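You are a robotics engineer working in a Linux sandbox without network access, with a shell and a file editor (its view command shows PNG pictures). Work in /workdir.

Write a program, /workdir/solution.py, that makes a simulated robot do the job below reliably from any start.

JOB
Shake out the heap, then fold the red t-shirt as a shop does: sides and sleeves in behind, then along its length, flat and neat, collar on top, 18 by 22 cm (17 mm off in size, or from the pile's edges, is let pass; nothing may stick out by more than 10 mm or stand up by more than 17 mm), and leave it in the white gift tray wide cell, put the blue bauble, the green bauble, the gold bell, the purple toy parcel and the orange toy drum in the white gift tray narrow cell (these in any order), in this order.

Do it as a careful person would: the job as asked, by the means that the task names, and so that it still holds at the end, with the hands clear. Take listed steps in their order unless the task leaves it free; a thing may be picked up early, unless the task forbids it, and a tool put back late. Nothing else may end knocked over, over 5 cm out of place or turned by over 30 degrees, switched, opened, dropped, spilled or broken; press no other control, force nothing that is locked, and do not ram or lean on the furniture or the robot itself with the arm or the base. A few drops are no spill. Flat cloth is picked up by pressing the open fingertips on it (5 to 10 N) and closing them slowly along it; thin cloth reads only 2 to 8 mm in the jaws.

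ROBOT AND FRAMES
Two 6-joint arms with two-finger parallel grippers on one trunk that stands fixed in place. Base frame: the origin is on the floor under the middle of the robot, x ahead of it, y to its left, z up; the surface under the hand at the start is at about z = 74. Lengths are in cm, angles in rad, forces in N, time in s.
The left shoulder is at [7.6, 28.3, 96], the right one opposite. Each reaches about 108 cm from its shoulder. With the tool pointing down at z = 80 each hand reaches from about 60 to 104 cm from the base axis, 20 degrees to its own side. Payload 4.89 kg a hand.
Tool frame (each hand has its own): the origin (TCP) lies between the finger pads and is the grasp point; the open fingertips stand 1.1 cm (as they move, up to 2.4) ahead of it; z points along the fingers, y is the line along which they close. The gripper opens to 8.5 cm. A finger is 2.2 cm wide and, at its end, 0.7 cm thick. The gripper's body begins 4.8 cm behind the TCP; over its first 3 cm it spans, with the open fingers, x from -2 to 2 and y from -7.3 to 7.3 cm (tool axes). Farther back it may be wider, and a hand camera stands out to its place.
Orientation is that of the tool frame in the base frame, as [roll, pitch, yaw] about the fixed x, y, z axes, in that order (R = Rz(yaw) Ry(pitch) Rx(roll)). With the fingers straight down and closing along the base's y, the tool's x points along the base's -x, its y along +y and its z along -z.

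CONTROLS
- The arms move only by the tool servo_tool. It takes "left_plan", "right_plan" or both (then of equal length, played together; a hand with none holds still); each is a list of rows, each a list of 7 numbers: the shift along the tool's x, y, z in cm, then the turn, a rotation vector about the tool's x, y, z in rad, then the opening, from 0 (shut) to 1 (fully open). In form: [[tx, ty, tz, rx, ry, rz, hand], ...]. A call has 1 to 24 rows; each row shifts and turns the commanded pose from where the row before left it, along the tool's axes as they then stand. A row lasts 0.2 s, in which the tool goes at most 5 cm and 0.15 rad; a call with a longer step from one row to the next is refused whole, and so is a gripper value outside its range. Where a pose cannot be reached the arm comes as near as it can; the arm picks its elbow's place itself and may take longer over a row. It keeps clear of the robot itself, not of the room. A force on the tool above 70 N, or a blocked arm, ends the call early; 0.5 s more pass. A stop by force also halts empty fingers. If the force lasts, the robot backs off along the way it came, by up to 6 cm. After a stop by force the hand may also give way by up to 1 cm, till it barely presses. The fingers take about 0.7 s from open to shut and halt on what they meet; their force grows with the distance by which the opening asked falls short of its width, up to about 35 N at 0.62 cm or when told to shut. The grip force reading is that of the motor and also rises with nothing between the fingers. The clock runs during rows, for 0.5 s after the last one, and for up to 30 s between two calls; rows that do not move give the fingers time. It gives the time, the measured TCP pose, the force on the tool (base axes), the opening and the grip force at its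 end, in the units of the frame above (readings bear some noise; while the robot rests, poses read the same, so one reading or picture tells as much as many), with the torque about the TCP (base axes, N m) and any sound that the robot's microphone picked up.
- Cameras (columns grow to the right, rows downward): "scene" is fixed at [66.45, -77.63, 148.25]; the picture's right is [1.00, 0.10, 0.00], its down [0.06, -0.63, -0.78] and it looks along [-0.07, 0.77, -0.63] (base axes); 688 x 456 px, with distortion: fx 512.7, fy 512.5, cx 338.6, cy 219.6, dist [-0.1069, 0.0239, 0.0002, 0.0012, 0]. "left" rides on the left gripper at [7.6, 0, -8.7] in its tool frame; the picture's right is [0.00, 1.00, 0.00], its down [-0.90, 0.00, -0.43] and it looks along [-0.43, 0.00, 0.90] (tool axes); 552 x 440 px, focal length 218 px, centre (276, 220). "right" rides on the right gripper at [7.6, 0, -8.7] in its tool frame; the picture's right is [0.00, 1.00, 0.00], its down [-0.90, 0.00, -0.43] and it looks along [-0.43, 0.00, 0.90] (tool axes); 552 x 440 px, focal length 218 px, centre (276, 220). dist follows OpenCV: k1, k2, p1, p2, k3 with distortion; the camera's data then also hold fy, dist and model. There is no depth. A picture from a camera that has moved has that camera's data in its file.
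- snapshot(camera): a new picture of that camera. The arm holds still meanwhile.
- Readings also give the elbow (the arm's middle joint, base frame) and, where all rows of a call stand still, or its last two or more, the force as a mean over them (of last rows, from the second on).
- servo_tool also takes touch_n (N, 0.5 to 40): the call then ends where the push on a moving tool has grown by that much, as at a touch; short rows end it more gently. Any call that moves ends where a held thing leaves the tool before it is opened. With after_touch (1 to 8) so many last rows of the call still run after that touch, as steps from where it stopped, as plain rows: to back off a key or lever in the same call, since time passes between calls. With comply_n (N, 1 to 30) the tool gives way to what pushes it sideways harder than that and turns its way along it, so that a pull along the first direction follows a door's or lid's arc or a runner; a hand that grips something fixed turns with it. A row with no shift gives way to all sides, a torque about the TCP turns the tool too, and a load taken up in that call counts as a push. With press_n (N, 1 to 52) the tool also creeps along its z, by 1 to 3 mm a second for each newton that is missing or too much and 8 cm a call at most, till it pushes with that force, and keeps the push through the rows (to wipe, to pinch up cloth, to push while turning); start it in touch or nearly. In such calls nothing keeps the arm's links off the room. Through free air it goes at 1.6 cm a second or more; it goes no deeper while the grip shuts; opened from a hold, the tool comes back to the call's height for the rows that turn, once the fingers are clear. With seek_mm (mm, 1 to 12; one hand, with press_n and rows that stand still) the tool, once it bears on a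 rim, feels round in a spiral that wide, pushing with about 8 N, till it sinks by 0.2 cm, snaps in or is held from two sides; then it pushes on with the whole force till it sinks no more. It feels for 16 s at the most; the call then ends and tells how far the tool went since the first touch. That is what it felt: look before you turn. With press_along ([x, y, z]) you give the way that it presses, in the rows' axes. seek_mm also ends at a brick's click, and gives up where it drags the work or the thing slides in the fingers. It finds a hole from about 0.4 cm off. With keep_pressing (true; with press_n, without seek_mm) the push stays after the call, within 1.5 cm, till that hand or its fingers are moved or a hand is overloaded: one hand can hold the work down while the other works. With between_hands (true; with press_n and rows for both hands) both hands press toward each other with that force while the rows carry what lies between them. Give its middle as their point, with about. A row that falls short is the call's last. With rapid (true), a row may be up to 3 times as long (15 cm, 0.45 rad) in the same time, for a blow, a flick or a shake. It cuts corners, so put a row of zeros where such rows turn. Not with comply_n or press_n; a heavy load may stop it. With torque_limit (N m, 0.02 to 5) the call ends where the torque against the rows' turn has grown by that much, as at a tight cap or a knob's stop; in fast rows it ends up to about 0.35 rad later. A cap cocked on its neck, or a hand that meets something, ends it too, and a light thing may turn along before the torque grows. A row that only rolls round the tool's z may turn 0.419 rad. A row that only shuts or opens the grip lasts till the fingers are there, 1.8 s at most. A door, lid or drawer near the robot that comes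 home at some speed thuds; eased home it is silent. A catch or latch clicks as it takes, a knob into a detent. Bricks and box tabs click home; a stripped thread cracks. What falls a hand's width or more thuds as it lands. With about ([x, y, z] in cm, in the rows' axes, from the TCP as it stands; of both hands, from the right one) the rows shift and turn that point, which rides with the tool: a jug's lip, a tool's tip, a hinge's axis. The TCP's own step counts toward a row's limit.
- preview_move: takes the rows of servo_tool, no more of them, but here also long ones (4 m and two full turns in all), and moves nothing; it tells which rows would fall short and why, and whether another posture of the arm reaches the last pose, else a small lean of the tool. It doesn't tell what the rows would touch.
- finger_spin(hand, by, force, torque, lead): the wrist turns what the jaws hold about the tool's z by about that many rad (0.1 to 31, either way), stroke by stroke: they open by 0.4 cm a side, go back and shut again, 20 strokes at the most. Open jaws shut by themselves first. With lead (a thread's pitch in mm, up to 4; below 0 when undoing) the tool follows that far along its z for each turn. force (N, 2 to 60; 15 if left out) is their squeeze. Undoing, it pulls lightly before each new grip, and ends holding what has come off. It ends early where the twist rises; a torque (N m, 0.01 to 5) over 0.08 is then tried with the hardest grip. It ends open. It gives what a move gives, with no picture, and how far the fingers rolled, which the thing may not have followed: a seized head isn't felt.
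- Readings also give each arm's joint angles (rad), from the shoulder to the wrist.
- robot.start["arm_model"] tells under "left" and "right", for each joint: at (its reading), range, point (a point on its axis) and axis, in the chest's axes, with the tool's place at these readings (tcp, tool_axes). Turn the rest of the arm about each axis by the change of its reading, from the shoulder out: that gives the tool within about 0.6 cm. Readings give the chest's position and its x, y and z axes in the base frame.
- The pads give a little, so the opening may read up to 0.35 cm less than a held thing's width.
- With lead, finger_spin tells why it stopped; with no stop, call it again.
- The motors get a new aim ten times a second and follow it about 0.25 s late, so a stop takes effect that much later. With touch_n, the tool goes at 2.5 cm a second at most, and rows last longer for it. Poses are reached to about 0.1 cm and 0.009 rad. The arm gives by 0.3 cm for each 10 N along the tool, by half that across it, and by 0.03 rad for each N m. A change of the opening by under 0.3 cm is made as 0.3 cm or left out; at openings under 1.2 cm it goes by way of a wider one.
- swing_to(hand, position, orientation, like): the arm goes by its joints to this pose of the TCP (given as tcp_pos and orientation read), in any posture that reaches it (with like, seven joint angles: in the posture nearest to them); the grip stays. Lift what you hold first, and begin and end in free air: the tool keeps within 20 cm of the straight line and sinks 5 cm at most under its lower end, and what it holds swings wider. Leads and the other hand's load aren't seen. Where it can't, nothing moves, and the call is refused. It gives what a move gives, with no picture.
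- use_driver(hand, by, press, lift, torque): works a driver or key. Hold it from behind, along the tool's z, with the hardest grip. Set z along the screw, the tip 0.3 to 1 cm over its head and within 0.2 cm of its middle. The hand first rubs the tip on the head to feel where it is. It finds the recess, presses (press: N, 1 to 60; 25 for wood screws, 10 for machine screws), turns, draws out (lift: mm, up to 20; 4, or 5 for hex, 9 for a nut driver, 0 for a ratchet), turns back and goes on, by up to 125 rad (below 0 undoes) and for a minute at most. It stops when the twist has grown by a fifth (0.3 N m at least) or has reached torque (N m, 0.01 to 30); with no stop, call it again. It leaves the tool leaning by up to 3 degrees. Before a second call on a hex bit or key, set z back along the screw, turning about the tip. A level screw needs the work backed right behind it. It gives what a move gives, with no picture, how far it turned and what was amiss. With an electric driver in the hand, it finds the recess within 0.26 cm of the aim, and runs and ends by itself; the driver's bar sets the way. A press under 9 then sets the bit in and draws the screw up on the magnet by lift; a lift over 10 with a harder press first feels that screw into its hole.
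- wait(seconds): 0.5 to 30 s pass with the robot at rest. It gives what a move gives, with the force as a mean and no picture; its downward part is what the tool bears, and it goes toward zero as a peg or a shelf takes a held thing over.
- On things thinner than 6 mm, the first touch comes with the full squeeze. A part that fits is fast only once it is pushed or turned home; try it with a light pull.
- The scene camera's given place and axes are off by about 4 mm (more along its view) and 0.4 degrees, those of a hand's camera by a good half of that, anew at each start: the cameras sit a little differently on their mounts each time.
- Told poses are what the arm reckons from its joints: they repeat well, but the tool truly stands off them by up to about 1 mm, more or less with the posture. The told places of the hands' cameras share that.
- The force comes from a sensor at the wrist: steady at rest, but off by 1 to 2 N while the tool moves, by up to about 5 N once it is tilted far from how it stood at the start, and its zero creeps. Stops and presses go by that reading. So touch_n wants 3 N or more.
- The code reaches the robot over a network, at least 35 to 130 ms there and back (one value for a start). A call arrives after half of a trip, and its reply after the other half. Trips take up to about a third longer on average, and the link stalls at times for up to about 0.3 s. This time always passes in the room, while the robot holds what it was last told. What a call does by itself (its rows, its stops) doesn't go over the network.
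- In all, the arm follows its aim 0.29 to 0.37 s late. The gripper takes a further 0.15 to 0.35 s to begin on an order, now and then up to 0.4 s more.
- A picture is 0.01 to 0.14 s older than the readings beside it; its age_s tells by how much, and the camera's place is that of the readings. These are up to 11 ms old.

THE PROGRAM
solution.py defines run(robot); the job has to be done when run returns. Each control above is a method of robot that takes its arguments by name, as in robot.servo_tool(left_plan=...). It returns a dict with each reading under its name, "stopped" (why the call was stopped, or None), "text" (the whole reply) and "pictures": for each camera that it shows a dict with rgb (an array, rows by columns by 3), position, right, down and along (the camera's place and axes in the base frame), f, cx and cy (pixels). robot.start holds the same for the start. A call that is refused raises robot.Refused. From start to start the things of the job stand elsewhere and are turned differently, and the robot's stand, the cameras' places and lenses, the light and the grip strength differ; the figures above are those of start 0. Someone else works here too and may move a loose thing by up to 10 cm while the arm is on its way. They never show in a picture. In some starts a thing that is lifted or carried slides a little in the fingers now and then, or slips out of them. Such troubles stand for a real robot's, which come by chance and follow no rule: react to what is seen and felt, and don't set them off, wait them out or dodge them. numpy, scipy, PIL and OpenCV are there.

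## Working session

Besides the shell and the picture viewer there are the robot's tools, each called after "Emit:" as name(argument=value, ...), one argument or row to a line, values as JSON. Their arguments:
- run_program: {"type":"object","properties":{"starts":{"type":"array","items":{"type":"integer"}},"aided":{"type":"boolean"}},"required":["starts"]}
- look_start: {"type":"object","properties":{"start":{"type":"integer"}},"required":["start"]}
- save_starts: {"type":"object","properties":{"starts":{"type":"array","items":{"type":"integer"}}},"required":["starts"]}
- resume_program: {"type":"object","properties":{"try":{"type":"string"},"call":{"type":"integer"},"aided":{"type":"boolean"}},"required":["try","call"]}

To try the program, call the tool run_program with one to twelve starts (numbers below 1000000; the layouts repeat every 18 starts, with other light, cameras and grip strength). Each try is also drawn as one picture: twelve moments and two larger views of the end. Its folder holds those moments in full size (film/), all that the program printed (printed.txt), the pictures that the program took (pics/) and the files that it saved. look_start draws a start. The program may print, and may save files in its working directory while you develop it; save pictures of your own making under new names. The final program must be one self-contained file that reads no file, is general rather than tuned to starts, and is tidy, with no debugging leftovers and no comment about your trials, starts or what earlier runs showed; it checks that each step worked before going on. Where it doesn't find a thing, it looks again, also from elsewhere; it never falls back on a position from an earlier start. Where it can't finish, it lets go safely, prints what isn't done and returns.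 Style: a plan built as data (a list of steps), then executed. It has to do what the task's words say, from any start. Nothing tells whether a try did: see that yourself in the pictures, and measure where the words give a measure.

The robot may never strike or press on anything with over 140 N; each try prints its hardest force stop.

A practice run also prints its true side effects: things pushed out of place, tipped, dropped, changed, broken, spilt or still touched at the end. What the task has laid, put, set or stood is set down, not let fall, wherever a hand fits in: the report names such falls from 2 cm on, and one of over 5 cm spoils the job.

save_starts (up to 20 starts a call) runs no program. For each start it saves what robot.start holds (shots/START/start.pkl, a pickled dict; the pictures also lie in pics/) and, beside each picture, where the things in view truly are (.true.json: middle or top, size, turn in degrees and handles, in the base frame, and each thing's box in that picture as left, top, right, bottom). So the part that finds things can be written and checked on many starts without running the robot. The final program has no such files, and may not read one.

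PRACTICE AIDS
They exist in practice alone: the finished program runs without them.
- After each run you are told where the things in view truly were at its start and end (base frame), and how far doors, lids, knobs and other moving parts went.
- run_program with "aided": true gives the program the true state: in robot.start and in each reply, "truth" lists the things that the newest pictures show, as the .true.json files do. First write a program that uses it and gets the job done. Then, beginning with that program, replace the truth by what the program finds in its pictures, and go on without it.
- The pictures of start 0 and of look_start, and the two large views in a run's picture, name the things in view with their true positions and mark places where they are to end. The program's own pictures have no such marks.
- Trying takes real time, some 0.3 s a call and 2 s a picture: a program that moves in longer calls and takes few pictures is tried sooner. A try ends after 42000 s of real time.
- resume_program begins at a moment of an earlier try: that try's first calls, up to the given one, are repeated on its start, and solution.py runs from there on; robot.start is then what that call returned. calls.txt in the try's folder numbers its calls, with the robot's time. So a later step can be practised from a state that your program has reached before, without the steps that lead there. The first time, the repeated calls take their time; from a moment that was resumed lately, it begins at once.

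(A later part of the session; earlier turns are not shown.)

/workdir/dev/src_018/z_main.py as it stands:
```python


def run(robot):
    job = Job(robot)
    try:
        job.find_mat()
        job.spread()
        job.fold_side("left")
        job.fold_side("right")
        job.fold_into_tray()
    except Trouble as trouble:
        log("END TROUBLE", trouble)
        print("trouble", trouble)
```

```bash
cd /workdir; sed -n 216,220p src/a_arms.py; cat src/b_see.py
```

```text
        self.send({h: [[0] * 6 + [width]] for h, width in openings.items()}, **options)


# ------------------------------------------------------------------ seeing

def pixel_of(picture, points):
    """Where points of the room lie in a hand camera's picture (column, row)."""
    ray = np.asarray(points, float) - picture["position"]
    depth = np.maximum(ray @ picture["along"], 1e-3)
    return np.stack([picture["cx"] + picture["f"] * (ray @ picture["right"]) / depth,
                     picture["cy"] + picture["f"] * (ray @ picture["down"]) / depth], -1) - 0.5


def disc(radius):
    return cv2.getStructuringElement(cv2.MORPH_ELLIPSE, (2 * radius + 1, 2 * radius + 1))


def largest(mask):
    labels, count = ndimage.label(mask)
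    return labels == 1 + np.argmax(np.bincount(labels.ravel())[1:]) if count else mask


def hull(mask):
    corners = cv2.convexHull(np.argwhere(mask)[:, ::-1].astype(np.int32))
    return cv2.fillConvexPoly(np.zeros(mask.shape, np.uint8), corners, 1) > 0


class Chart:
    """A hand camera's picture redrawn as a plan of the table, at `height` above it."""

    def __init__(self, picture, centre, half, height=0.4, cell=0.2):
        self.cell, self.height, self.eye = cell, height, np.asarray(picture["position"], float) - (0, 0, TABLE)
        self.corner = np.asarray(centre, float) - half
        size = np.round(2 * np.asarray(half) / cell).astype(int)
        self.places = self.corner + cell * np.moveaxis(np.indices(size), 0, -1)
        column, row = np.moveaxis(pixel_of(picture, np.dstack([self.places, np.full(size, TABLE + height)])), -1, 0)
        rows, columns = picture["rgb"].shape[:2]
        past_fingers = (row < 0.565 * rows) | ((abs(column - columns / 2) < 0.1 * columns) & (row < 0.8 * rows))
        self.seen = (column > 0) & (column < columns - 1) & (row > 0) & past_fingers
        self.rgb = cv2.remap(cv2.GaussianBlur(picture["rgb"].astype(np.float32), (0, 0), 0.7),
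                             column.astype(np.float32), row.astype(np.float32), cv2.INTER_LINEAR)
        r, g, b = np.moveaxis(self.rgb / (self.rgb.sum(-1, keepdims=True) + 12), -1, 0)
        self.red = (r - g > 0.11) & (g - b < 0.05)
        self.green = (g - r > 0.055) & (g - b > -0.012)
        self.hue, self.saturation, _ = np.moveaxis(cv2.cvtColor(self.rgb / 255, cv2.COLOR_RGB2HSV), -1, 0)

    def coloured(self, hues, saturation):
        return (self.hue > hues[0]) & (self.hue < hues[1]) & (self.saturation > saturation) & self.seen

    def opened(self, mask, radius):
        return cv2.morphologyEx(mask.astype(np.uint8), cv2.MORPH_OPEN, disc(round(radius / self.cell))) > 0

    def closed(self, mask, radius):
        return cv2.morphologyEx(mask.astype(np.uint8), cv2.MORPH_CLOSE, disc(round(radius / self.cell))) > 0

    def area(self, mask):
        return float(mask.sum()) * self.cell ** 2

    def read(self, layer, places):
        """The values of a layer of this chart at places on the table."""
        index = np.moveaxis((np.asarray(places) - self.corner) / self.cell, -1, 0)
        return ndimage.map_coordinates(layer.astype(np.float32), index, order=1)


class Mat:
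    """The green mat: its middle, and the bounds of the part that nothing else stands on."""

    def __init__(self, chart):
        free = largest(chart.opened(ndimage.binary_fill_holes(chart.closed(chart.green | chart.red, 0.6)), 3.0))
        if chart.area(free & chart.green) < 600:
            raise Trouble("no green mat in view")
        x, y = chart.places[free].T
        (self.near, end), (self.right, self.left) = np.percentile(x, [0.3, 99.7]), np.percentile(y, [0.3, 99.7])
        self.centre = np.array([self.near + end, self.right + self.left]) / 2
        lanes = abs(chart.places[0, :, 1] - self.centre[1] - 3) < 20
        self.far = float(np.percentile(np.where(free, chart.places[..., 0], 0).max(0)[lanes], 2))
        self.whole = bool(chart.seen[ndimage.binary_dilation(free, iterations=4)].mean() > 0.985)

    def covers(self, places, margin=0.5):
        x, y = np.moveaxis(places, -1, 0)
        return (x > self.near - 1.5 + margin) & (x < self.far + 1 - margin) & (abs(y - self.centre[1]) < (self.left - self.right) / 2 - margin)


class Tray:
    """The gift tray, found by the bright lines of its rim. Its own axes run along and across the cells."""

    RIM, FLOOR = 4.0, 0.4
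    HALF, WALLS = 13.9, (-15.05, -8.8, 15.05)
    LINES = np.vstack([np.linspace((-HALF, WALLS[0]), (-HALF, WALLS[2]), 60),
                       np.linspace((HALF, WALLS[0]), (HALF, WALLS[2]), 60),
                       np.linspace(np.c_[[-HALF] * 3, WALLS], np.c_[[HALF] * 3, WALLS], 56).reshape(-1, 2)])

    def __init__(self, picture, near):
        chart = Chart(picture, near, (30, 30), self.RIM)
        light = np.log(chart.rgb.min(-1) + 20)
        lines = cv2.morphologyEx(light, cv2.MORPH_TOPHAT, disc(3)).clip(0, 0.15) / 0.15 * chart.seen
        lines = cv2.GaussianBlur(lines.astype(np.float32), (0, 0), 1.0)
        guesses = []
        for angle in np.r_[-0.6:0.61:0.03, np.pi - 0.6:np.pi + 0.61:0.03]:
            pattern = np.zeros((211, 211), np.float32)
            pattern[tuple(np.round(self.placed(self.LINES, (0, 0, angle)) / chart.cell + 105).astype(int).T)] = 1
            _, score, _, (column, row) = cv2.minMaxLoc(cv2.matchTemplate(np.pad(lines, 30), pattern, cv2.TM_CCORR))
            guesses.append((score, *chart.places[row + 75, column + 75], angle))
        start = np.array(max(guesses)[1:])
        self.pose = optimize.minimize(lambda pose: -chart.read(lines, self.placed(self.LINES, pose)).mean(), start,
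                                      method="Nelder-Mead",
                                      options=dict(initial_simplex=np.vstack([start, start + np.diag([0.2, 0.2, 0.01])]))).x
        rim = self.placed(self.LINES, self.pose)
        self.score, self.shown = chart.read(lines, rim).sum() / max(1, chart.read(chart.seen, rim).sum()), chart.read(chart.seen, rim).mean()  #D
        if chart.read(lines, rim).sum() < 0.4 * max(chart.read(chart.seen, rim).sum(), 0.6 * len(rim)):
            raise Trouble("no gift tray in view")
        self.centre = self.pose[:2]
        self.along = heading(self.pose[2]) * np.sign(np.cos(self.pose[2]))
        self.narrow, self.wide = self.placed(np.c_[(0, 0), np.convolve(self.WALLS, (0.5, 0.5), "valid")], self.pose)

    @staticmethod
    def placed(points, pose):
        return np.asarray(pose[:2]) + points @ np.array([heading(pose[2]), normal(heading(pose[2]))])

    def holds(self, cell, places, margin):
        """Whether places lie in a cell (0 narrow, 1 wide), at least `margin` from its walls."""
        along, across = (np.subtract(places, self.centre) @ way for way in (heading(self.pose[2]), normal(heading(self.pose[2]))))
        return (abs(along) < self.HALF - margin) & (across > self.WALLS[cell] + margin) & (across < self.WALLS[cell + 1] - margin)

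    def covers(self, places, margin=0.5):
        return self.holds(1, places, margin)


class Shirt:
    """The shirt's outline in a chart and the star of its print; `ground` is the mat or the tray."""

    def __init__(self, chart, ground):
        self.chart, self.ground = chart, ground
        red, free = chart.opened(chart.red & chart.seen, 0.4), ground.covers(chart.places)
        if chart.area(red & free) < 40:
            raise Trouble("no red shirt in view")
        pale = chart.rgb[..., 1] > 1.9 * np.median(chart.rgb[red & free][:, 1])
        motif = chart.opened(pale & ~chart.green & ground.covers(chart.places, 2.0) & hull(red & free), 0.4)
        pieces, _ = ndimage.label(chart.closed(red | motif, 0.4))
        self.mask = ndimage.binary_fill_holes(pieces == np.argmax(np.bincount(pieces[red & free])))
        self.print_area = chart.area(motif & self.mask)
        star = largest(chart.coloured((30, 65), 0.4) & self.mask)
        self.star = chart.places[star].mean(0) if chart.area(star) > 1.5 else None
        self.points = chart.places[self.mask]
        self.centre = self.points.mean(0)

    def tips(self):
        """The places within safe reach that stick out most, best first, each with the way it points."""
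        points = self.points[self.ground.covers(self.points, 2.0 if isinstance(self.ground, Mat) else 5.0)]
        away = points - self.centre
        spread = np.linalg.norm(away, axis=1)
        found = []
        while spread.max(initial=0) > 0 and len(found) < 4:
            best = np.argmax(spread)
            found.append((points[best], unit(away[best])))
            spread[away @ found[-1][1] > 0.75 * spread] = 0
        if not found:
            raise Trouble("no part of the shirt lies where it can be pinched")
        return found

    def purchase(self, near, outward, closing, width, radius=7.0):
        """The spot farthest `outward`, around `near`, at which both open fingertips stand on cloth."""
        around = self.points[np.linalg.norm(self.points - near, axis=1) < radius]
        feet = [closing * a * (width / 2 + 0.45) + normal(closing) * b for a in (-1, 0, 1) for b in (-0.8, 0, 0.8)]
        margin = 0.3 if isinstance(self.ground, Mat) else 2.5
        around = around[np.all([(self.chart.read(self.mask, around + foot) > 0.5) & self.ground.covers(around + foot, margin)
                                for foot in feet], 0)]
        if not len(around):
            raise Trouble("no cloth to pinch where a corner should be")
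        return around[np.argmax(around @ outward - 0.15 * np.linalg.norm(around - near, axis=1))]


# The flat shirt: across from its middle, and down from the tips of its collar.
HALF_OUTLINE = [(0, 1.3), (3, 0.9), (5, 0), (9, 2.0), (13.3, 4.5), (23.8, 9.2), (19.5, 18), (16, 16.5), (16, 42.2)]
OUTLINE = np.array(HALF_OUTLINE + [(-a, b) for a, b in HALF_OUTLINE[::-1]])
LENGTH, BODY_WIDTH = 42.2, 32.0
PRINT_FOOT = np.array([0, 20.5])
CORNERS = {"hem": ((16, 42.2), (0.7, 0.7)), "sleeves": ((23.8, 9.2), (0.97, -0.25))}    # place, way it points


class Drape:
    """The flat shirt with one crease along `line`, fitted to the outline of a shirt laid down by two hands."""

    FINE, ORIGIN = 0.25, np.array([-26.0, -2.0])

    def __init__(self, shirt, line, trail):
        self.shirt, self.line, self.trail = shirt, line, trail
        pattern = np.zeros((210, 190), np.uint8)
        cv2.fillPoly(pattern, [np.round((OUTLINE - self.ORIGIN) / self.FINE).astype(np.int32)[:, ::-1]], 1)
        self.pattern = cv2.GaussianBlur(pattern.astype(np.float32), (0, 0), 1.6)
        self.grid = np.moveaxis(np.mgrid[-36:37, -5:53], 0, -1).astype(float)
        self.outline = cv2.GaussianBlur(shirt.mask.astype(np.float32), (0, 0), 2.0)
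        target = self.seen(0.0, 0.0)
        along = (target * self.grid[..., 0]).sum() / target.sum()
        guesses = []
        for angle in np.arange(0, 2 * np.pi, np.pi / 24):
            depth = OUTLINE @ normal(heading(angle))
            for offset in np.arange(depth.min(), (depth.min() + depth.max()) / 2 + 1, 2.0):
                shift = (OUTLINE @ heading(angle)).mean()
                model = self.model(angle, offset, shift)
                shift += (model * self.grid[..., 0]).sum() / model.sum() - along
                guesses.append((self.overlap(self.model(angle, offset, shift), target), angle, offset, shift))
        fits = [optimize.minimize(self.misfit, start, method="Nelder-Mead", options=dict(
                    maxfev=220, initial_simplex=np.vstack([start, start + np.diag([0.08, 1.5, 1.5, 0.05, 1.2])])))
                for start in (np.array([*guess[1:], 0, 0]) for guess in sorted(guesses)[-6:])]
        best = min(fits, key=lambda fit: fit.fun)
        self.match, self.fit = 1 - best.fun, best.x
        self.flat = self.model(*best.x[:3]).sum() > 0.95 * self.pattern.sum() * self.FINE ** 2

    def cloth_at(self, points):
        index = ((points - self.ORIGIN) / self.FINE).astype(np.float32)
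        return cv2.remap(self.pattern, index[..., 1], index[..., 0], cv2.INTER_LINEAR)

    def model(self, angle, offset, shift):
        along, across = heading(angle), normal(heading(angle))
        foot, depth = (self.grid[..., :1] + shift) * along + offset * across, self.grid[..., 1:] * across
        both = np.maximum(self.cloth_at(foot + depth), self.cloth_at(foot - depth))
        return both * np.clip(self.grid[..., 1] + 0.5, 0, 1)

    def frame(self, skew, lag):
        trail = heading(bearing(self.trail) + skew)
        return self.line + lag * trail, np.array([normal(trail), trail])

    def seen(self, skew, lag):
        origin, axes = self.frame(skew, lag)
        return self.shirt.chart.read(self.outline, origin + self.grid @ axes)

    @staticmethod
    def overlap(a, b):
        return np.minimum(a, b).sum() / np.maximum(a, b).sum()

    def misfit(self, fit):
        astray = max(0, abs(fit[3]) - 0.2) + 0.05 * max(0, abs(fit[4]) - 3)
        return 1 - self.overlap(self.model(*fit[:3]), self.seen(*fit[3:])) + astray

    def place(self, point):
        """Where a point of the flat shirt lies on the table."""
        angle, offset, shift = self.fit[:3]
        origin, axes = self.frame(*self.fit[3:])
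        return origin + np.array([point @ heading(angle) - shift, abs(point @ normal(heading(angle)) - offset)]) @ axes

    def covered(self, point):
        """Whether another part of the shirt lies over or under this point of it."""
        across = normal(heading(self.fit[0]))
        depth = point @ across - self.fit[1]
        return abs(depth) > 4 and self.cloth_at((point - 2 * depth * across)[None, None])[0, 0] > 0.1

    def corners(self, kind):
        """Both hem corners or both sleeve tips as (place, way it points); neither if one is covered."""
        found = []
        for side in (1, -1):
            corner, way = np.array(CORNERS[kind]) * (side, 1)
            inner = corner - 2.5 * way
            if self.covered(inner):
                return []
            pointing = self.place(inner) - self.place(inner - 4 * way)
            found.append((self.place(inner) + 2.5 * unit(pointing), unit(pointing)))
        return found


class Lay:
    """The edges of a shirt that lies straight, measured across (u) and down (v) in its own frame."""

    STEP = 0.1

    def __init__(self, shirt, down):
        if shirt.star is None:
            raise Trouble("the shirt's print does not show")
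        self.shirt, self.down = shirt, unit(down)
        self.measure()
        self.neck, self.star = np.array([normal(self.down), self.down]) @ (shirt.star - shirt.centre)
        across = np.linspace(-6, 6, 49)
        shape = np.interp(abs(across), *np.array(HALF_OUTLINE[:5]).T)
        gaps = min((self.top(self.neck + shift + across) - shape for shift in np.linspace(-1, 1, 11)), key=np.std)
        self.collar, self.collar_error = gaps.mean(), gaps.std()
        self.hem = float(np.median(self.bottom(self.side(1, 1) / 2 + self.side(-1, 1) / 2 + across)))
        self.length = self.hem - self.collar

    def measure(self):
        self.u = self.v = np.arange(-30, 30, self.STEP)
        places = self.place(self.u[:, None, None], self.v[None, :, None])
        cloth = self.shirt.chart.read(ndimage.gaussian_filter(self.shirt.mask * 1.0, 1.0), places) > 0.5
        self.sides = {-1: self.u[cloth.argmax(0)], 1: self.u[::-1][cloth[::-1].argmax(0)]}
        self.tops = np.where(cloth.any(1), self.v[cloth.argmax(1)], self.v[-1])
        self.bottoms = self.v[::-1][cloth[:, ::-1].argmax(1)]
        self.first, self.last = self.v[cloth.any(0)][[0, -1]]

    def straightened(self):
        """The same shirt, measured along the line from its star to the middle of its hem."""
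        middle = (self.side(1, 1) + self.side(-1, 1)) / 2
        return Lay(self.shirt, self.place(middle, self.hem - 5) - self.shirt.star)

    def place(self, u, v):
        return self.shirt.centre + u * normal(self.down) + v * self.down

    def top(self, u):
        return np.interp(u, self.u, self.tops)

    def bottom(self, u):
        return np.interp(u, self.u, self.bottoms)

    def edge(self, side, start, end):
        """One side's edge between two shares of the length, counted from the collar."""
        share = (self.v - self.first) / (self.last - self.first)
        return self.sides[side][(share >= start) & (share <= end)]

    def side(self, side, share):
        """Where one side's edge runs at a share of the length."""
        share = np.clip(share, 0.15, 0.88)
        return float(np.median(self.edge(side, share - 0.07, share + 0.07)))

    def width(self, share):
        return self.side(1, share) - self.side(-1, share)


# Its width in the jaws and by how much they may squeeze it; the height at which its outline is measured, that
# outline's area from straight above and how it grows with a slanting view; its hues; its place along the cell.
Trinket = namedtuple("Trinket", "width squeeze level area growth hues slot")
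TRINKETS = {
    "purple toy parcel": Trinket(3.0, 0.2, 1.4, 7.2, 0.6, (245, 315), 10.1),
    "orange toy drum": Trinket(3.0, 0.2, 2.6, 7.0, 0.0, (10, 28), -10.1),
    "gold bell": Trinket(3.0, 0.2, 1.2, 7.0, 0.4, (29, 58), 0.0),
    "blue bauble": Trinket(3.45, 0.41, 1.8, 9.0, 0.3, (205, 240), 4.9),
    "green bauble": Trinket(3.45, 0.41, 1.8, 9.0, 0.3, (115, 162), -4.9),
}


class Sighting:
    """A trinket in one picture: where it is if it stands as high as the tray's floor, and how it is turned."""

    def __init__(self, picture, name, near, half):
        trinket = TRINKETS[name]
        chart = Chart(picture, near, half, Tray.FLOOR + trinket.level, cell=0.1)
        self.eye, self.height = chart.eye, chart.height
        found = []
        for blob, colour in list(self.white_discs(chart) if "drum" in name else ()) or self.coloured_blobs(chart, name):
            slant = np.linalg.norm(chart.places[blob].mean(0) - self.eye[:2]) / (self.eye[2] - self.height)
            misfit = abs(np.log(chart.area(blob) / trinket.area / (1 + trinket.growth * slant)))
            inner, outer = (cv2.dilate(blob.astype(np.uint8), disc(radius)) > 0 for radius in (3, 9))
            unlike = np.log((chart.rgb[outer & ~inner] + 10) / (np.median(chart.rgb[blob & colour], 0) + 10))
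            contrast = np.percentile(np.linalg.norm(unlike, axis=1), 20)
            self.all = getattr(self, "all", []) + [(*chart.places[blob].mean(0).round(1), round(chart.area(blob), 1), round(misfit, 2), round(contrast, 2))]  #D
            if misfit < 0.6 and contrast > 0.28 and chart.seen[inner].all():
                found.append((min(contrast, 1.0) - misfit, blob))
        if not found:
            raise Trouble(f"no {name} in view")
        blob = max(found, key=lambda entry: entry[0])[1]
        self.spot = chart.places[blob].mean(0)
        self.area = chart.area(blob)  #D
        slope = np.stack(np.gradient(cv2.GaussianBlur(chart.saturation, (0, 0), 1.2)), -1)[blob] @ (1, 1j)
        self.yaw = float(np.angle((slope ** 4 / (abs(slope) ** 2 + 1e-9)).sum()) / 4)

    @staticmethod
    def pieces(chart, mask):
        labels, _ = ndimage.label(chart.opened(mask, 0.9))
        areas = np.bincount(labels.ravel()) * chart.cell ** 2
        return [labels == i for i in np.flatnonzero((areas > 4.5) & (areas < 24))]

    def coloured_blobs(self, chart, name):
        hues = TRINKETS[name].hues
        for least in np.arange(0.42 if hues[1] < 60 else 0.18, 0.6, 0.08):
            colour = chart.opened(chart.coloured(hues, least), 0.1)
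            for piece in self.pieces(chart, ndimage.binary_fill_holes(chart.closed(colour, 1.1 if "parcel" in name else 0.6))):
                yield hull(piece), colour

    def white_discs(self, chart):
        """An upright drum shows little but its round white head."""
        light = chart.rgb.min(-1) * chart.seen
        for share in (0.92, 0.85, 0.78):
            white = light > share * np.percentile(light, 99.8)
            for piece in self.pieces(chart, white):
                radius = np.linalg.norm(chart.places[piece] - chart.places[piece].mean(0), axis=1).max()
                self.rnd = getattr(self, "rnd", []) + [(*chart.places[piece].mean(0).round(1), share, round(chart.area(piece) / np.pi / radius ** 2, 2))]  #D
                if chart.area(piece) > 0.9 * np.pi * radius ** 2:
                    yield piece, white

    def crossed(self, other):
        """With a sighting from elsewhere: the trinket's spot, and the height of what it stands on."""
        mine, its = ((s.eye[:2] - s.spot) / (s.eye[2] - s.height) for s in (self, other))
        rise = (other.spot - self.spot) @ (mine - its) / ((mine - its) @ (mine - its))
        log("     crossed", self.spot, other.spot, "rise", rise, "areas", self.area, other.area)  #D
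        if np.linalg.norm(self.spot - other.spot + rise * (mine - its)) > 0.9 or not -2 < rise < 5:
            raise Trouble("it has moved")
        return self.spot + rise * mine, Tray.FLOOR + rise
```

```bash
cd /workdir; cat src/d_trinkets.py src/z_main.py src/dbg.py src/p_full.py src/p_trink.py; cat dev/build.sh dev/xb.sh dev/sub.py
```

```text
# ------------------------------------------------------------------ the trinkets

# Places of the hand, from the tray's middle: over the narrow cell first, then along the card, then farther off.
LOOKOUTS = [(4, -10), (-6, 5), (-6, 17), (-18, -8), (-18, 10), (-6, -26), (12, 6), (18, -24)]
LIFT = 4.5                  # clears the tray's rim and the trinkets that are packed already


class Packer:
    """The steps that concern the trinkets; the right hand does them all."""

    def __init__(self, work):
        self.work = work
        self.spots = {}             # where the trinkets lay at the last look round
        self.origin = None          # the TCP at which the one in the hand was picked up
        self.picks = Counter()      # how often each has been reached for

    @staticmethod
    def over(spot, height, axes):
        """The TCP that has the fingertips at `height` and the middle of the pads over `spot`."""
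        return np.array([*(spot - 0.9 * axes[:2, 2]), tcp_over(spot, height, axes)[2]])

    def pitch_for(self, stations):
        """The least pitch with which the hand gets to all stations (spot, height, yaw)."""
        for pitch in (0, 0.15, 0.3, 0.45, -0.25):
            poses = [(spot, height, fingers_down(yaw, pitch)) for spot, height, yaw in stations]
            if self.work.reaches({"right": [(self.over(*pose), pose[2]) for pose in poses]}):
                return pitch
        raise Trouble("it is out of reach")

    def view(self, spot, height):
        axes = fingers_down(np.pi / 2, self.pitch_for([(spot, height, np.pi / 2)]))
        self.work.go({"right": (self.over(spot, height, axes), axes)})
        return self.work.picture("right")

    def look_round(self, wanted):
        """Finds the tray and the trinkets afresh, looking from further places until all `wanted` are seen."""
        work, self.spots = self.work, {}
        work.go({"left": work.parked()})
        for shift in ((-2, -12), (-2, -2), (8, -16), (-10, -20)):
            with suppress(Trouble):
                work.tray = Tray(self.view(work.tray.centre + shift, 32), work.tray.centre)
                break
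        else:
            raise Trouble("the gift tray is not in view")
        for shift in LOOKOUTS:
            with suppress(Trouble):
                picture = self.view(work.tray.centre + shift, 16)
                for name in set(TRINKETS) - set(self.spots):
                    with suppress(Trouble):
                        self.spots[name] = Sighting(picture, name, work.tray.centre + shift, (28, 19)).spot
            log("look t=%.0f" % work.reading["clock"], shift, "tray", work.tray.pose, work.tray.score, {n.split()[0]: np.round(s, 1).tolist() for n, s in sorted(self.spots.items())})  #D
            if set(wanted) <= set(self.spots):
                return
        raise Trouble("not in view: " + ", ".join(set(wanted) - set(self.spots)))

    def packed(self, name):
        return name in self.spots and self.work.tray.holds(0, self.spots[name], 0.3)

    def sight(self, name):
        """From two close views: the trinket's spot, the height of what it stands on, and its turn."""
        aside = Sighting(self.view(self.spots[name] + (12, 2.6), 10.5), name, self.spots[name], (9, 9))
        above = Sighting(self.view(aside.spot + (0, -1), 10.5), name, aside.spot, (9, 9))
        spot, ground = above.crossed(aside)
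        if self.work.tray.holds(1, spot, 0.0) and ground > 1.6:     # on the shirt
            return spot, ground, above.yaw
        return above.spot, Tray.FLOOR, above.yaw

    def clearance(self, name, places):
        """How far places are from the other trinkets and the tray's walls."""
        tray = self.work.tray
        gaps = [np.linalg.norm(places[:, None] - tray.placed(tray.LINES, tray.pose), axis=-1).min(1)]
        gaps += [np.linalg.norm(places - spot, axis=1) - 1.8 for other, spot in self.spots.items() if other != name]
        return np.min(gaps, 0)

    def closing_line(self, name, spot, yaw):
        """The bearing along which to close: with room for the fingers, and square to the parcel's faces."""
        along = bearing(self.work.tray.along)
        if "parcel" in name:
            angles = along + (yaw - along + np.pi / 4) % (np.pi / 2) - np.pi / 4 + np.array([0, -np.pi / 2])
        else:
            angles = along + np.arange(-2.0, 1.1, 0.2)
        reach = TRINKETS[name].width / 2 + 1.5
        room = [self.clearance(name, spot + reach * np.array([heading(a), -heading(a)])).min() for a in angles]
        liked = along - 0.9 * (self.picks[name] % 3)
        return angles[np.argmax(np.minimum(room, 1.2) - 0.4 * abs(angles - liked))]

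    def free_slot(self, name):
        """The trinket's own place in the narrow cell, or the roomiest one if that is taken."""
        tray, slots = self.work.tray, np.linspace(-10.1, 10.1, 102)
        places = tray.narrow + slots[:, None] * tray.along
        gaps = [np.linalg.norm(places - spot, axis=1) for other, spot in self.spots.items() if other != name]
        return places[np.argmax(np.min([*gaps, np.full(len(slots), 4.6)], 0) - 0.1 * abs(slots - TRINKETS[name].slot))]

    def lower(self, by):
        """Lowers the hand until it or what it holds touches something; tells whether it did."""
        return self.work.move({"right": [(self.work.tcp("right") - (0, 0, by),)]}, step=0.4, touch_n=3.5)

    def gripping(self):
        work = self.work
        return work.reading["right_grip_force"] > 3 or work.opening("right") > work.asked["right"] + 0.12

    def close_on(self, trinket):
        """Closes the fingers in small steps, no harder than need be; tells whether they hold the trinket alone."""
        work = self.work
        for less in np.arange(trinket.squeeze % 0.32, 1.2, 0.32):
            work.set_jaws({"right": trinket.width - less})
            work.say("gripped")  #D
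            if work.opening("right") > trinket.width + 0.15:
                return False
            if less > trinket.squeeze - 0.1 and self.gripping():
                return True
        raise Trouble("the fingers did not close on it")

    def pick(self, name, spot, ground, axes):
        """Sets the open fingers round the trinket and grips it, keeping them off the shirt."""
        work, trinket = self.work, TRINKETS[name]
        spare = 0.7 if work.tray.holds(1, spot, 0.0) else 0.15
        self.picks[name] += 1
        work.move({"right": [(self.over(spot, ground + 7, axes), axes, trinket.width + 1.7), (self.over(spot, ground + 4.6, axes),)]})
        if self.lower(4.6 - spare):
            work.say("touched")  #D
            if work.height("right") > ground + spare + 1.1:
                work.move({"right": [(self.over(spot, ground + 7, axes),)]})
                raise Trouble("the fingers met something beside it")
            work.move({"right": [(work.tcp("right") + (0, 0, spare + 0.2),)]})
        for _ in range(3):
            self.origin = work.tcp("right")
            if self.close_on(trinket):
                return
            work.set_jaws({"right": trinket.width + 1.7})
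            work.move({"right": [(work.tcp("right") + (0, 0, 0.5),)]})
        raise Trouble("something else lies between the fingers")

    def route(self, spot, slot):
        """The way from `spot` to `slot`; from before the tray it leads round the shirt, not over it."""
        tray = self.work.tray
        ahead = (spot - tray.centre) @ tray.along
        lane = min(ahead + 2.5, -tray.HALF - 3)
        return [spot + (lane - ahead) * tray.along, tray.narrow + lane * tray.along, slot] if ahead < -tray.HALF else [spot, slot]

    def carry(self, route, tcp, axes):
        """Lifts the trinket no higher than need be and takes it along `route` to over `tcp`."""
        work = self.work
        z, lean = max(self.origin[2] + 2.0, tcp[2] + LIFT), tcp[:2] - route[-1]
        work.move({"right": [((*work.tcp("right")[:2], z),), ((*(route[0] + lean), z),),
                             *(((*(spot + lean), z), axes) for spot in route[1:])]}, step=3.0)
        work.say("carried")  #D

    def set_down(self, tcp):
        """Lowers the trinket till it touches; returns by how much the hand stayed above `tcp`."""
        self.lower(self.work.tcp("right")[2] - tcp[2] + 0.6)
        self.work.say("set")  #D
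        return self.work.tcp("right")[2] - tcp[2]

    def open_and_rise(self):
        work, self.origin = self.work, None
        work.set_jaws({"right": work.opening("right") + 0.9})
        work.move({"right": [(work.tcp("right") + (0, 0, 3),)]}, step=1.5)
        work.move({"right": [((*work.tcp("right")[:2], TABLE + 13),)]})

    def pack(self, name):
        """Sets one trinket down in the narrow cell and sees that it is there."""
        work = self.work
        if name not in self.spots:
            self.look_round([name])
        if not self.packed(name):
            spot, ground, turned = self.sight(name)
            slot = self.free_slot(name)
            yaws = np.array([self.closing_line(name, spot, turned), bearing(work.tray.along)]) + np.pi / 2
            route = self.route(spot, slot)
            pitch = self.pitch_for([(spot, 8, yaws[0]), (spot, 0, yaws[0]), *((place, 5, yaws[1]) for place in route[1:]),
                                    (slot, 0, yaws[1])])
            log("pick", name, spot, ground, "yaw %.0f" % np.degrees(turned), "closing", yaws[0], "pitch", pitch, "slot", slot)  #D
            self.pick(name, spot, ground, fingers_down(yaws[0], pitch))
            axes = fingers_down(yaws[1], pitch)
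            goal = self.over(slot, work.height("right") - ground + Tray.FLOOR, axes)
            self.carry(route, goal, axes)
            if not self.gripping():
                raise Trouble("it slipped out of the fingers")
            if self.set_down(goal) > 1.6:
                raise Trouble("it met something above the cell's floor")
            self.open_and_rise()
            self.look_round([name])
        if not self.packed(name):
            raise Trouble("it does not lie in the narrow cell")

    def check_all(self):
        self.look_round(TRINKETS)
        astray = [name for name in TRINKETS if not self.packed(name)]
        if astray:
            raise Trouble("not in the narrow cell: " + ", ".join(astray))

    def let_go(self):
        """Takes a trinket that is still held back to where it was picked up."""
        self.spots = {}
        if self.origin is not None:
            if self.gripping():
                with suppress(Trouble):
                    self.carry([self.origin[:2]], self.origin, self.work.axes("right"))
                    self.set_down(self.origin)
            self.open_and_rise()


# ------------------------------------------------------------------ the plan

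# After a failure the plan goes on from the step named in `back_to`; that may happen `retries` times.
# When only two retries are left, an untidy result is kept rather than undone.
Step = namedtuple("Step", "name action arguments back_to retries")


def make_plan(work, folder, packer):
    shake_out, first_trinket = "shake out the heap", "pack the " + next(iter(TRINKETS))
    return [
        Step("find the mat", work.find_mat, (), "find the mat", 1),
        Step(shake_out, folder.shake_out, (), shake_out, 8),
        Step("spread the shirt", folder.spread, (), shake_out, 8),
        Step("fold the left side in", folder.fold_side, ("left",), shake_out, 8),
        Step("fold the right side in", folder.fold_side, ("right",), shake_out, 8),
        Step("fold it into the wide cell", folder.fold_into_tray, (), shake_out, 8),
        *(Step("pack the " + name, packer.pack, (name,), "pack the " + name, 6) for name in TRINKETS),
        Step("check the narrow cell", packer.check_all, (), first_trinket, 8),
    ]


def run(robot):
    work = Workplace(robot)
    folder, packer = Folder(work), Packer(work)
    plan = make_plan(work, folder, packer)
    plan = DEVPLAN(plan, work, folder, packer)  #D
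    names, retried, index = [step.name for step in plan], Counter(), 0
    while index < len(plan):
        step = plan[index]
        try:
            step.action(*step.arguments)
            index += 1
        except Trouble as trouble:
            print(f"Could not {step.name}: {trouble}.")
            log("TROUBLE t=%.0f" % work.reading["clock"], step.name, trouble)  #D
            for worker in (packer, folder):
                with suppress(Trouble):
                    worker.let_go()
            if work.reading["clock"] > DEV_CLOCK[step.back_to.startswith("pack")]: retried[step.back_to] = 99  #D
            if isinstance(trouble, Untidy) and DEV_PASS: index += 1; continue  #D
            if isinstance(trouble, Untidy) and retried[step.back_to] >= step.retries - 2:
                index += 1
            elif retried[step.back_to] < step.retries:
                retried[step.back_to] += 1
                index = names.index(step.back_to)
            else:
                break
    with suppress(Trouble):
        work.move({h: [work.raised(h), within_reach(h, work.spot(h), 25, work.axes(h))] for h in HANDS})
    print("Not done: " + ", ".join(names[index:]) + "." if index < len(plan) else "The plan has run to its end.")
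    log("END t=%.0f" % work.reading["clock"], names[index:])  #D

_N = [0]
def DEBUG(d):
    c = d.shirt.chart
    im = c.rgb[..., ::-1].astype(np.uint8).copy()
    cv2.drawContours(im, cv2.findContours(d.shirt.mask.astype(np.uint8), 0, 1)[0], -1, (255, 255, 0))
    if isinstance(d, Drape):
        P = np.array([d.place(a + (b - a) * t) for a, b in zip(OUTLINE, np.roll(OUTLINE, 1, 0)) for t in np.linspace(0, 1, 10)])
        for q in (P - c.corner) / c.cell:
            cv2.circle(im, (int(q[1]), int(q[0])), 1, (0, 255, 255), -1)
        cv2.putText(im, "%.2f" % d.match, (5, 60), 0, 0.8, (0, 255, 255), 2)
    _N[0] += 1
    cv2.imwrite("dbg_%02d.png" % _N[0], im[30:-30, 40:-40])
DEV_CLOCK, DEV_PASS = (330, 800), True
def DEVPLAN(plan, work, folder, packer):
    return plan
DEV_CLOCK, DEV_PASS = (330, 330), True
def DEVPLAN(plan, work, folder, packer):
    return [plan[0], Step("tray", work.find_tray, (), "tray", 1), Step("previews", previews, (work, folder), "previews", 1)] + plan[6:]
def previews(work, folder):
    mat = work.mat
    work.see_shirt()
    for down in (-1, 1):
        spare = np.clip((mat.far - mat.near - 44) / 2, -2.5, 3)
        low = np.clip(34, mat.near + spare, max(mat.near + spare, mat.far - 45))
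        xs, xh = (low + 40, low + 2.2) if down < 0 else (low + 4, low + 41.8)
        y = mat.centre[1] + 3 + 8.75
        drag = max(5.0, min(-16.0, mat.left - 8) - y)
        for name, line, out, dr in (("left", y, LEFT, drag), ("right", y + drag - 19.5, -LEFT, 0.0)):
            ends = [(np.array([xs, line]), SHOULDER_PATH, down * AHEAD), (np.array([xh, line]), HEM_PATH, -down * AHEAD)]
            res = []
            for option in folder.fold_options(ends, out, dr):
                try:
                    folder.choose([option], 0.0); res.append("ok")
                except Trouble:
                    res.append("--")
            log("PRE down", down, name, "x", xs, xh, "y", line, "drag", dr, res)
# usage: build.sh [devplan file in src, default p_full.py]
cd /workdir/src; cat a_arms.py b_see.py c_cloth.py d_trinkets.py z_main.py dbg.py ${1:-p_full.py} > ../solution.py; python3 -c "import ast;ast.parse(open('/workdir/solution.py').read())"
# usage: xb.sh "python dict of variant" [x file]
cd /workdir/src; (cat a_arms.py b_see.py c_cloth.py d_trinkets.py z_main.py dbg.py; echo "VARIANT = $1"; cat ${2:-x_last.py}) > ../solution.py; python3 -c "import ast;ast.parse(open('/workdir/solution.py').read())"
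A,B,C,D,Z=['/workdir/src/'+n for n in ('a_arms.py','b_see.py','c_cloth.py','d_trinkets.py','z_main.py')]
def sub(path, old, new):
    s=open(path).read()
    assert s.count(old)==1, (path, old, s.count(old))
    open(path,'w').write(s.replace(old,new))
def between(path, start, end, new):
    s=open(path).read()
    assert s.count(start)==1,(start,s.count(start))
    a=s.index(start); b=s.index(end,a) if end else len(s)
    open(path,'w').write(s[:a]+new+s[b:])
```

```bash
cd /workdir; cat src/x_last.py; ls dev; nproc; free -g
```

```text
X = dict(inset=4.3, bite=7.0, pitch=0.4, step=3.0, prepat=False, path=TRAY_PATH, share=0.475, force=8.0, rapid=False, lift=31, gain=0.2, post=None)
X.update(VARIANT)
DEV_CLOCK, DEV_PASS = (330, 800), True
from itertools import combinations
class Relief:
    LEVELS = np.arange(0.4, 6.6, 0.15)
    def __init__(self, pictures, centre):
        self.chart = chart = Chart(pictures[-1], centre, (15, 13), 2.8, cell=0.1)
        greys = [np.log(p["rgb"].sum(-1, dtype=np.float32) + 30) for p in pictures]
        scores = []
        for level in self.LEVELS:
            grains = []
            for picture, grey in zip(pictures, greys):
                pixels = pixel_of(picture, np.dstack([chart.places, np.full(chart.seen.shape, TABLE + level)]))
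                view = cv2.remap(grey, pixels.astype(np.float32), None, cv2.INTER_LINEAR)
                grain = cv2.GaussianBlur(view, (0, 0), 0.8) - cv2.GaussianBlur(view, (0, 0), 4)
                grains.append(grain / np.sqrt(cv2.GaussianBlur(grain ** 2, (0, 0), 3) + 1e-5))
            scores.append(cv2.GaussianBlur(np.mean([a * b for a, b in combinations(grains, 2)], 0), (0, 0), 6))
        self.height, self.sure = self.LEVELS[np.argmax(scores, 0)], np.max(scores, 0)
        self.inner = (cv2.erode(chart.opened(chart.red & chart.seen, 0.3).astype(np.uint8), disc(6)) > 0) & (self.sure > 0.25)
        self.smooth = ndimage.median_filter(self.height, 7)
        best = np.unravel_index(np.argmax(self.smooth * self.inner), self.inner.shape)
        self.peak, self.top, self.usual = chart.places[best], self.smooth[best], np.median(self.height[self.inner])
def views(work, tag=""):
    pictures = [work.view_from("left", (*(work.tray.wide + d[:2]), d[2]), fingers_down(0, -0.3)) for d in ((6, -4, 94), (6, 4, 94), (6, 0, 100))]
    r = Relief(pictures, work.tray.wide)
    true = [t["top_z"] for t in work.robot.snapshot(camera="scene").get("truth", []) or [] if t["name"] == "red t-shirt"]
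    log("relief", tag, "top", r.top, "median", r.usual, "pct", np.percentile(r.height[r.inner], [10, 90, 98]), "at", r.peak - work.tray.wide, "true", np.array(true) - 74, "sure", r.inner.sum() / 100)
    v = cv2.applyColorMap(np.clip((r.height - 0.4) / 5.2 * 255, 0, 255).astype(np.uint8), cv2.COLORMAP_TURBO)
    v[r.sure < 0.25] //= 3
    _N.append(0)
    cv2.imwrite("rel_%02d.png" % len(_N), np.vstack([r.chart.rgb[10:270, :, ::-1].astype(np.uint8), v[10:270]]) if r.peak is not None else v)
    return r
def press_at(work, spot, force, width=2.0, yaw=0.0):
    axes = fingers_down(yaw)
    work.move({"left": [(tcp_over(work.spot("left"), max(8, work.height("left")), work.axes("left")),), (tcp_over(spot, 8, axes), axes, width), (tcp_over(spot, 6, axes),)]})
    work.move({"left": [(tcp_over(spot, 0.0, axes),)]}, step=0.5, touch_n=force)
    work.say("press")
    work.move({"left": [(tcp_over(spot, 9, axes),)]})
def spread_at(work, self, centre, apart, by, force=4.0, width=6.0):
    across = normal(work.tray.along)
    spots = {h: centre + s * apart / 2 * across for h, s in zip(HANDS, (1, -1))}
    axes = {h: self.stance(h, Grip(spots[h], work.tray.along, None), 0.4)[0] for h in HANDS}
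    work.move({h: [work.raised(h), (tcp_over(spots[h], 10, axes[h]), axes[h], width), (tcp_over(spots[h], 6, axes[h]),)] for h in HANDS})
    work.move({h: [(tcp_over(spots[h], 0.3, axes[h]),)] for h in HANDS}, step=0.5, touch_n=force)
    work.say("spread down")
    work.move({h: [(work.tcp(h) + (*(s * by * across), 0),)] for h, s in zip(HANDS, (1, -1))}, step=0.5)
    work.say("spread out")
    work.move({h: [(work.tcp(h) + (0, 0, 8),)] for h in HANDS})
def post1(work, self, r):
    def measure(tag):
        with suppress(Trouble):
            self.check_pile()
        return views(work, tag)
    press_at(work, r.peak, 20)
    r = views(work, "pressed peak")
    way = np.sign(self.lay.down[0]) * work.tray.along
    spread_at(work, self, work.tray.wide - 3 * way, 11, 1.0)
    r = measure("spread shoulders")
    spread_at(work, self, work.tray.wide + 7 * way, 11, 1.0)
    r = measure("spread fold")
def post2(work, self, r):
    def measure(tag):
        with suppress(Trouble):
            self.check_pile()
        return views(work, tag)
    way = np.sign(self.lay.down[0]) * work.tray.along
    spread_at(work, self, work.tray.wide + 8 * way, 11, 1.4, width=5.0)
    r = measure("spread fold")
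    spread_at(work, self, work.tray.wide - 3 * way, 12, 1.5, width=7.0)
    r = measure("spread shoulders")
    press_at(work, r.peak, 10, width=5.0, yaw=0.0)
    r = measure("pressed peak")
    spread_at(work, self, work.tray.wide - 3 * way, 8, 1.0, width=7.0)
    r = measure("spread shoulders inner")
    spread_at(work, self, work.tray.wide + 2 * way, 12, 1.5, width=7.0)
    r = measure("spread middle")
def last(work, self):
    lay = self.lay = Lay(work.see_shirt(), np.array([-1.0, 0.0])).straightened()
    log("X", {k: v for k, v in X.items() if k in VARIANT}, "strip", *[lay.width(s) for s in (0.1, 0.3, 0.5, 0.7, 0.9)])
    side = np.sign(normal(lay.down)[1])
    if X["prepat"]:
        axes = fingers_down(np.pi / 2)
        for s in (1, -1):
            for share in (0.16, 0.35, 0.72, 0.9):
                spot = lay.place(lay.side(s, share) - s * 0.8, lay.collar + share * lay.length)
                work.move({"right": [(tcp_over(work.spot("right"), 6, work.axes("right")),), (tcp_over(spot, 6, axes), axes, 2.0), (tcp_over(spot, 4, axes),)]})
                work.move({"right": [(tcp_over(spot, -1.0, axes),)]}, step=0.5, touch_n=20)
        work.move({"right": [(tcp_over(work.spot("right"), 8, axes),)]})
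        lay = self.lay = Lay(work.see_shirt(), lay.down)
        log("strip", *[lay.width(s) for s in (0.1, 0.3, 0.5, 0.7, 0.9)])
    work.find_tray()
    way = np.sign(lay.down[0])
    twist = bearing(work.tray.along) - bearing(way * lay.down)
    self.pinch([{h: Grip(lay.place(lay.side(s, 0.5) - s * X["inset"], lay.collar + X["share"] * lay.length), lay.down, np.zeros(2), twist)
                 for h, s in zip(HANDS, (side, -side))}], width=X["bite"], force=X["force"], pitch=X["pitch"])
    apart, middle = np.linalg.norm(self.span()) + X["gain"], work.spot("right") + self.span() / 2
    onward, across = way * work.tray.along, normal(work.tray.along)
    first = X["path"][0][0]
    self.carry_level([(middle, 14), (middle, X["lift"]), (work.tray.wide + first * onward, X["lift"])], apart * across)
    work.picture("left"); work.truth()
    path = [(work.tray.wide + x * onward, height) for x, height in [(first, X["lift"] - 3), *X["path"]]]
    if X["rapid"]:
        ways = self.along({h: [(spot + sd * apart * across / 2, height) for spot, height in path] for h, sd in zip(HANDS, (1, -1))}, self.grasp)
        work.move(ways, step=X["rapid"], rapid=True)
    else:
        self.carry_level(path, apart * across, step=X["step"])
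    work.say("laid")
    self.release()
    if X.get("pat", True):
        self.pat([work.tray.wide + 9.5 * onward + y * across for y in (-6.5, 0, 6.5)])
    else:
        work.move({h: [(work.tcp(h) + (0, 0, 8),)] for h in HANDS})
    with suppress(Trouble):
        self.check_pile()
    r = views(work)
    if X["post"]:
        globals()[X["post"]](work, self, r)
def DEVPLAN(plan, work, folder, packer):
    if work.reading["clock"] > 10:
        return [plan[0], Step("last", last, (work, folder), "last", 0)]
    return plan[:6] + [Step("views", views, (work,), "views", 0)] + plan[6:]
T.py
base.py
build.sh
cols.py
common.py
e1.py
e10.py
e11.py
e12.py
e13.py
e14.py
e2.py
e3.py
e4.py
e5.py
e6.py
e7.py
e8.py
e9.py
fake.py
height.py
last.sh
lg.sh
mont.py
ov.py
pile.py
piles.py
rel.py
see5.py
sleeves.py
spans.py
src_018
src_026
sub.py
tools.py
tvis.py
tvis2.py
tvis3.py
which.py
xb.sh
xl.sh
2
               total        used        free      shared  buff/cache   available
Mem:               3           0           3           0           0           3
Swap:              0           0           0
```

```bash
cd /workdir; grep -n "look t\|TROUBLE\|pick" runs/027_start7/log.txt | cut -c1-260 | head -40; bash dev/build.sh p_trink.py
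```

```text
40:TROUBLE t=201 fold the right side in the strip is 15.3 to 16.1 cm wide
48:TROUBLE t=251 fold it into the wide cell the pile measures 15.5 to 16.7 by 22.1 cm
49:look t=268 (4, -10) tray [50.95, 20.17, 0.0] 0.7400000095367432 {'blue': [30.8, 9.5], 'gold': [31.9, 15.2], 'green': [30.4, 3.4]}
50:look t=271 (-6, 5) tray [50.95, 20.17, 0.0] 0.7400000095367432 {'blue': [30.8, 9.5], 'gold': [31.9, 15.2], 'green': [30.4, 3.4], 'purple': [31.4, 21.8]}
52:pick purple toy parcel [31.69, 21.8] 0.4 yaw 1 closing 1.6 pitch 0 slot [61.09, 8.28]
56:look t=300 (4, -10) tray [50.89, 20.14, 0.0] 0.8100000023841858 {'blue': [30.8, 9.5], 'gold': [31.8, 15.3], 'green': [30.4, 3.4], 'purple': [61.3, 8.6]}
57:look t=305 (4, -10) tray [50.99, 20.14, 0.0] 0.8399999737739563 {'blue': [30.8, 9.5], 'gold': [31.9, 15.3], 'green': [30.5, 3.4], 'purple': [61.3, 8.6]}
58:look t=307 (-6, 5) tray [50.99, 20.14, 0.0] 0.8399999737739563 {'blue': [30.8, 9.5], 'gold': [31.9, 15.3], 'green': [30.5, 3.4], 'purple': [61.3, 8.6]}
59:look t=309 (-6, 17) tray [50.99, 20.14, 0.0] 0.8399999737739563 {'blue': [30.8, 9.5], 'gold': [31.9, 15.3], 'green': [30.5, 3.4], 'purple': [61.3, 8.6]}
60:look t=312 (-18, -8) tray [50.99, 20.14, 0.0] 0.8399999737739563 {'blue': [30.8, 9.5], 'gold': [31.9, 15.3], 'green': [30.5, 3.4], 'purple': [61.3, 8.6]}
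61:look t=314 (-18, 10) tray [50.99, 20.14, 0.0] 0.8399999737739563 {'blue': [30.8, 9.5], 'gold': [31.9, 15.3], 'green': [30.5, 3.4], 'orange': [32.0, 27.6], 'purple': [61.3, 8.6]}
62:TROUBLE t=316 pack the orange toy drum no orange toy drum in view
63:look t=321 (4, -10) tray [50.89, 20.14, 0.0] 0.75 {'blue': [30.8, 9.5], 'gold': [31.8, 15.3], 'green': [30.4, 3.5], 'purple': [61.3, 8.6]}
64:look t=324 (-6, 5) tray [50.89, 20.14, 0.0] 0.75 {'blue': [30.8, 9.5], 'gold': [31.8, 15.3], 'green': [30.4, 3.5], 'purple': [61.3, 8.6]}
65:look t=326 (-6, 17) tray [50.89, 20.14, 0.0] 0.75 {'blue': [30.8, 9.5], 'gold': [31.8, 15.3], 'green': [30.4, 3.5], 'purple': [61.3, 8.6]}
66:look t=329 (-18, -8) tray [50.89, 20.14, 0.0] 0.75 {'blue': [30.8, 9.5], 'gold': [31.8, 15.3], 'green': [30.4, 3.5], 'purple': [61.3, 8.6]}
67:look t=331 (-18, 10) tray [50.89, 20.14, 0.0] 0.75 {'blue': [30.8, 9.5], 'gold': [31.8, 15.3], 'green': [30.4, 3.5], 'orange': [32.0, 27.6], 'purple': [61.3, 8.6]}
68:TROUBLE t=333 pack the orange toy drum no orange toy drum in view
69:look t=338 (4, -10) tray [50.99, 20.14, 0.0] 0.8500000238418579 {'blue': [30.8, 9.6], 'gold': [31.9, 15.3], 'green': [30.4, 3.5], 'purple': [61.3, 8.6]}
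70:look t=342 (-6, 5) tray [50.99, 20.14, 0.0] 0.8500000238418579 {'blue': [30.8, 9.6], 'gold': [31.9, 15.3], 'green': [30.4, 3.5], 'purple': [61.3, 8.6]}
71:look t=343 (-6, 17) tray [50.99, 20.14, 0.0] 0.8500000238418579 {'blue': [30.8, 9.6], 'gold': [31.9, 15.3], 'green': [30.4, 3.5], 'purple': [61.3, 8.6]}
72:look t=346 (-18, -8) tray [50.99, 20.14, 0.0] 0.8500000238418579 {'blue': [30.8, 9.6], 'gold': [31.9, 15.3], 'green': [30.4, 3.5], 'purple': [61.3, 8.6]}
73:look t=348 (-18, 10) tray [50.99, 20.14, 0.0] 0.8500000238418579 {'blue': [30.8, 9.6], 'gold': [31.9, 15.3], 'green': [30.4, 3.5], 'orange': [32.0, 27.5], 'purple': [61.3, 8.6]}
74:TROUBLE t=351 pack the orange toy drum no orange toy drum in view
75:look t=357 (4, -10) tray [50.89, 20.14, 0.0] 0.8199999928474426 {'blue': [30.8, 9.5], 'gold': [31.8, 15.3], 'green': [30.4, 3.5], 'purple': [61.3, 8.6]}
76:look t=359 (-6, 5) tray [50.89, 20.14, 0.0] 0.8199999928474426 {'blue': [30.8, 9.5], 'gold': [31.8, 15.3], 'green': [30.4, 3.5], 'purple': [61.3, 8.6]}
77:look t=361 (-6, 17) tray [50.89, 20.14, 0.0] 0.8199999928474426 {'blue': [30.8, 9.5], 'gold': [31.8, 15.3], 'green': [30.4, 3.5], 'purple': [61.3, 8.6]}
78:look t=365 (-18, -8) tray [50.89, 20.14, 0.0] 0.8199999928474426 {'blue': [30.8, 9.5], 'gold': [31.8, 15.3], 'green': [30.4, 3.5], 'purple': [61.3, 8.6]}
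79:look t=367 (-18, 10) tray [50.89, 20.14, 0.0] 0.8199999928474426 {'blue': [30.8, 9.5], 'gold': [31.8, 15.3], 'green': [30.4, 3.5], 'orange': [32.0, 27.5], 'purple': [61.3, 8.6]}
80:TROUBLE t=369 pack the orange toy drum no orange toy drum in view
81:look t=374 (4, -10) tray [50.97, 20.12, 0.0] 0.800000011920929 {'blue': [30.8, 9.5], 'gold': [31.9, 15.2], 'green': [30.4, 3.4], 'purple': [61.3, 8.6]}
82:look t=377 (-6, 5) tray [50.97, 20.12, 0.0] 0.800000011920929 {'blue': [30.8, 9.5], 'gold': [31.9, 15.2], 'green': [30.4, 3.4], 'purple': [61.3, 8.6]}
83:look t=380 (-6, 17) tray [50.97, 20.12, 0.0] 0.800000011920929 {'blue': [30.8, 9.5], 'gold': [31.9, 15.2], 'green': [30.4, 3.4], 'purple': [61.3, 8.6]}
84:look t=383 (-18, -8) tray [50.97, 20.12, 0.0] 0.800000011920929 {'blue': [30.8, 9.5], 'gold': [31.9, 15.2], 'green': [30.4, 3.4], 'purple': [61.3, 8.6]}
85:look t=386 (-18, 10) tray [50.97, 20.12, 0.0] 0.800000011920929 {'blue': [30.8, 9.5], 'gold': [31.9, 15.2], 'green': [30.4, 3.4], 'orange': [32.0, 27.5], 'purple': [61.3, 8.6]}
86:TROUBLE t=388 pack the orange toy drum no orange toy drum in view
87:look t=394 (4, -10) tray [50.87, 20.12, -0.0] 0.8299999833106995 {'blue': [30.8, 9.5], 'gold': [31.8, 15.2], 'green': [30.4, 3.4], 'purple': [61.2, 8.6]}
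88:look t=397 (-6, 5) tray [50.87, 20.12, -0.0] 0.8299999833106995 {'blue': [30.8, 9.5], 'gold': [31.8, 15.2], 'green': [30.4, 3.4], 'purple': [61.2, 8.6]}
89:look t=399 (-6, 17) tray [50.87, 20.12, -0.0] 0.8299999833106995 {'blue': [30.8, 9.5], 'gold': [31.8, 15.2], 'green': [30.4, 3.4], 'purple': [61.2, 8.6]}
90:look t=401 (-18, -8) tray [50.87, 20.12, -0.0] 0.8299999833106995 {'blue': [30.8, 9.5], 'gold': [31.8, 15.2], 'green': [30.4, 3.4], 'purple': [61.2, 8.6]}
```

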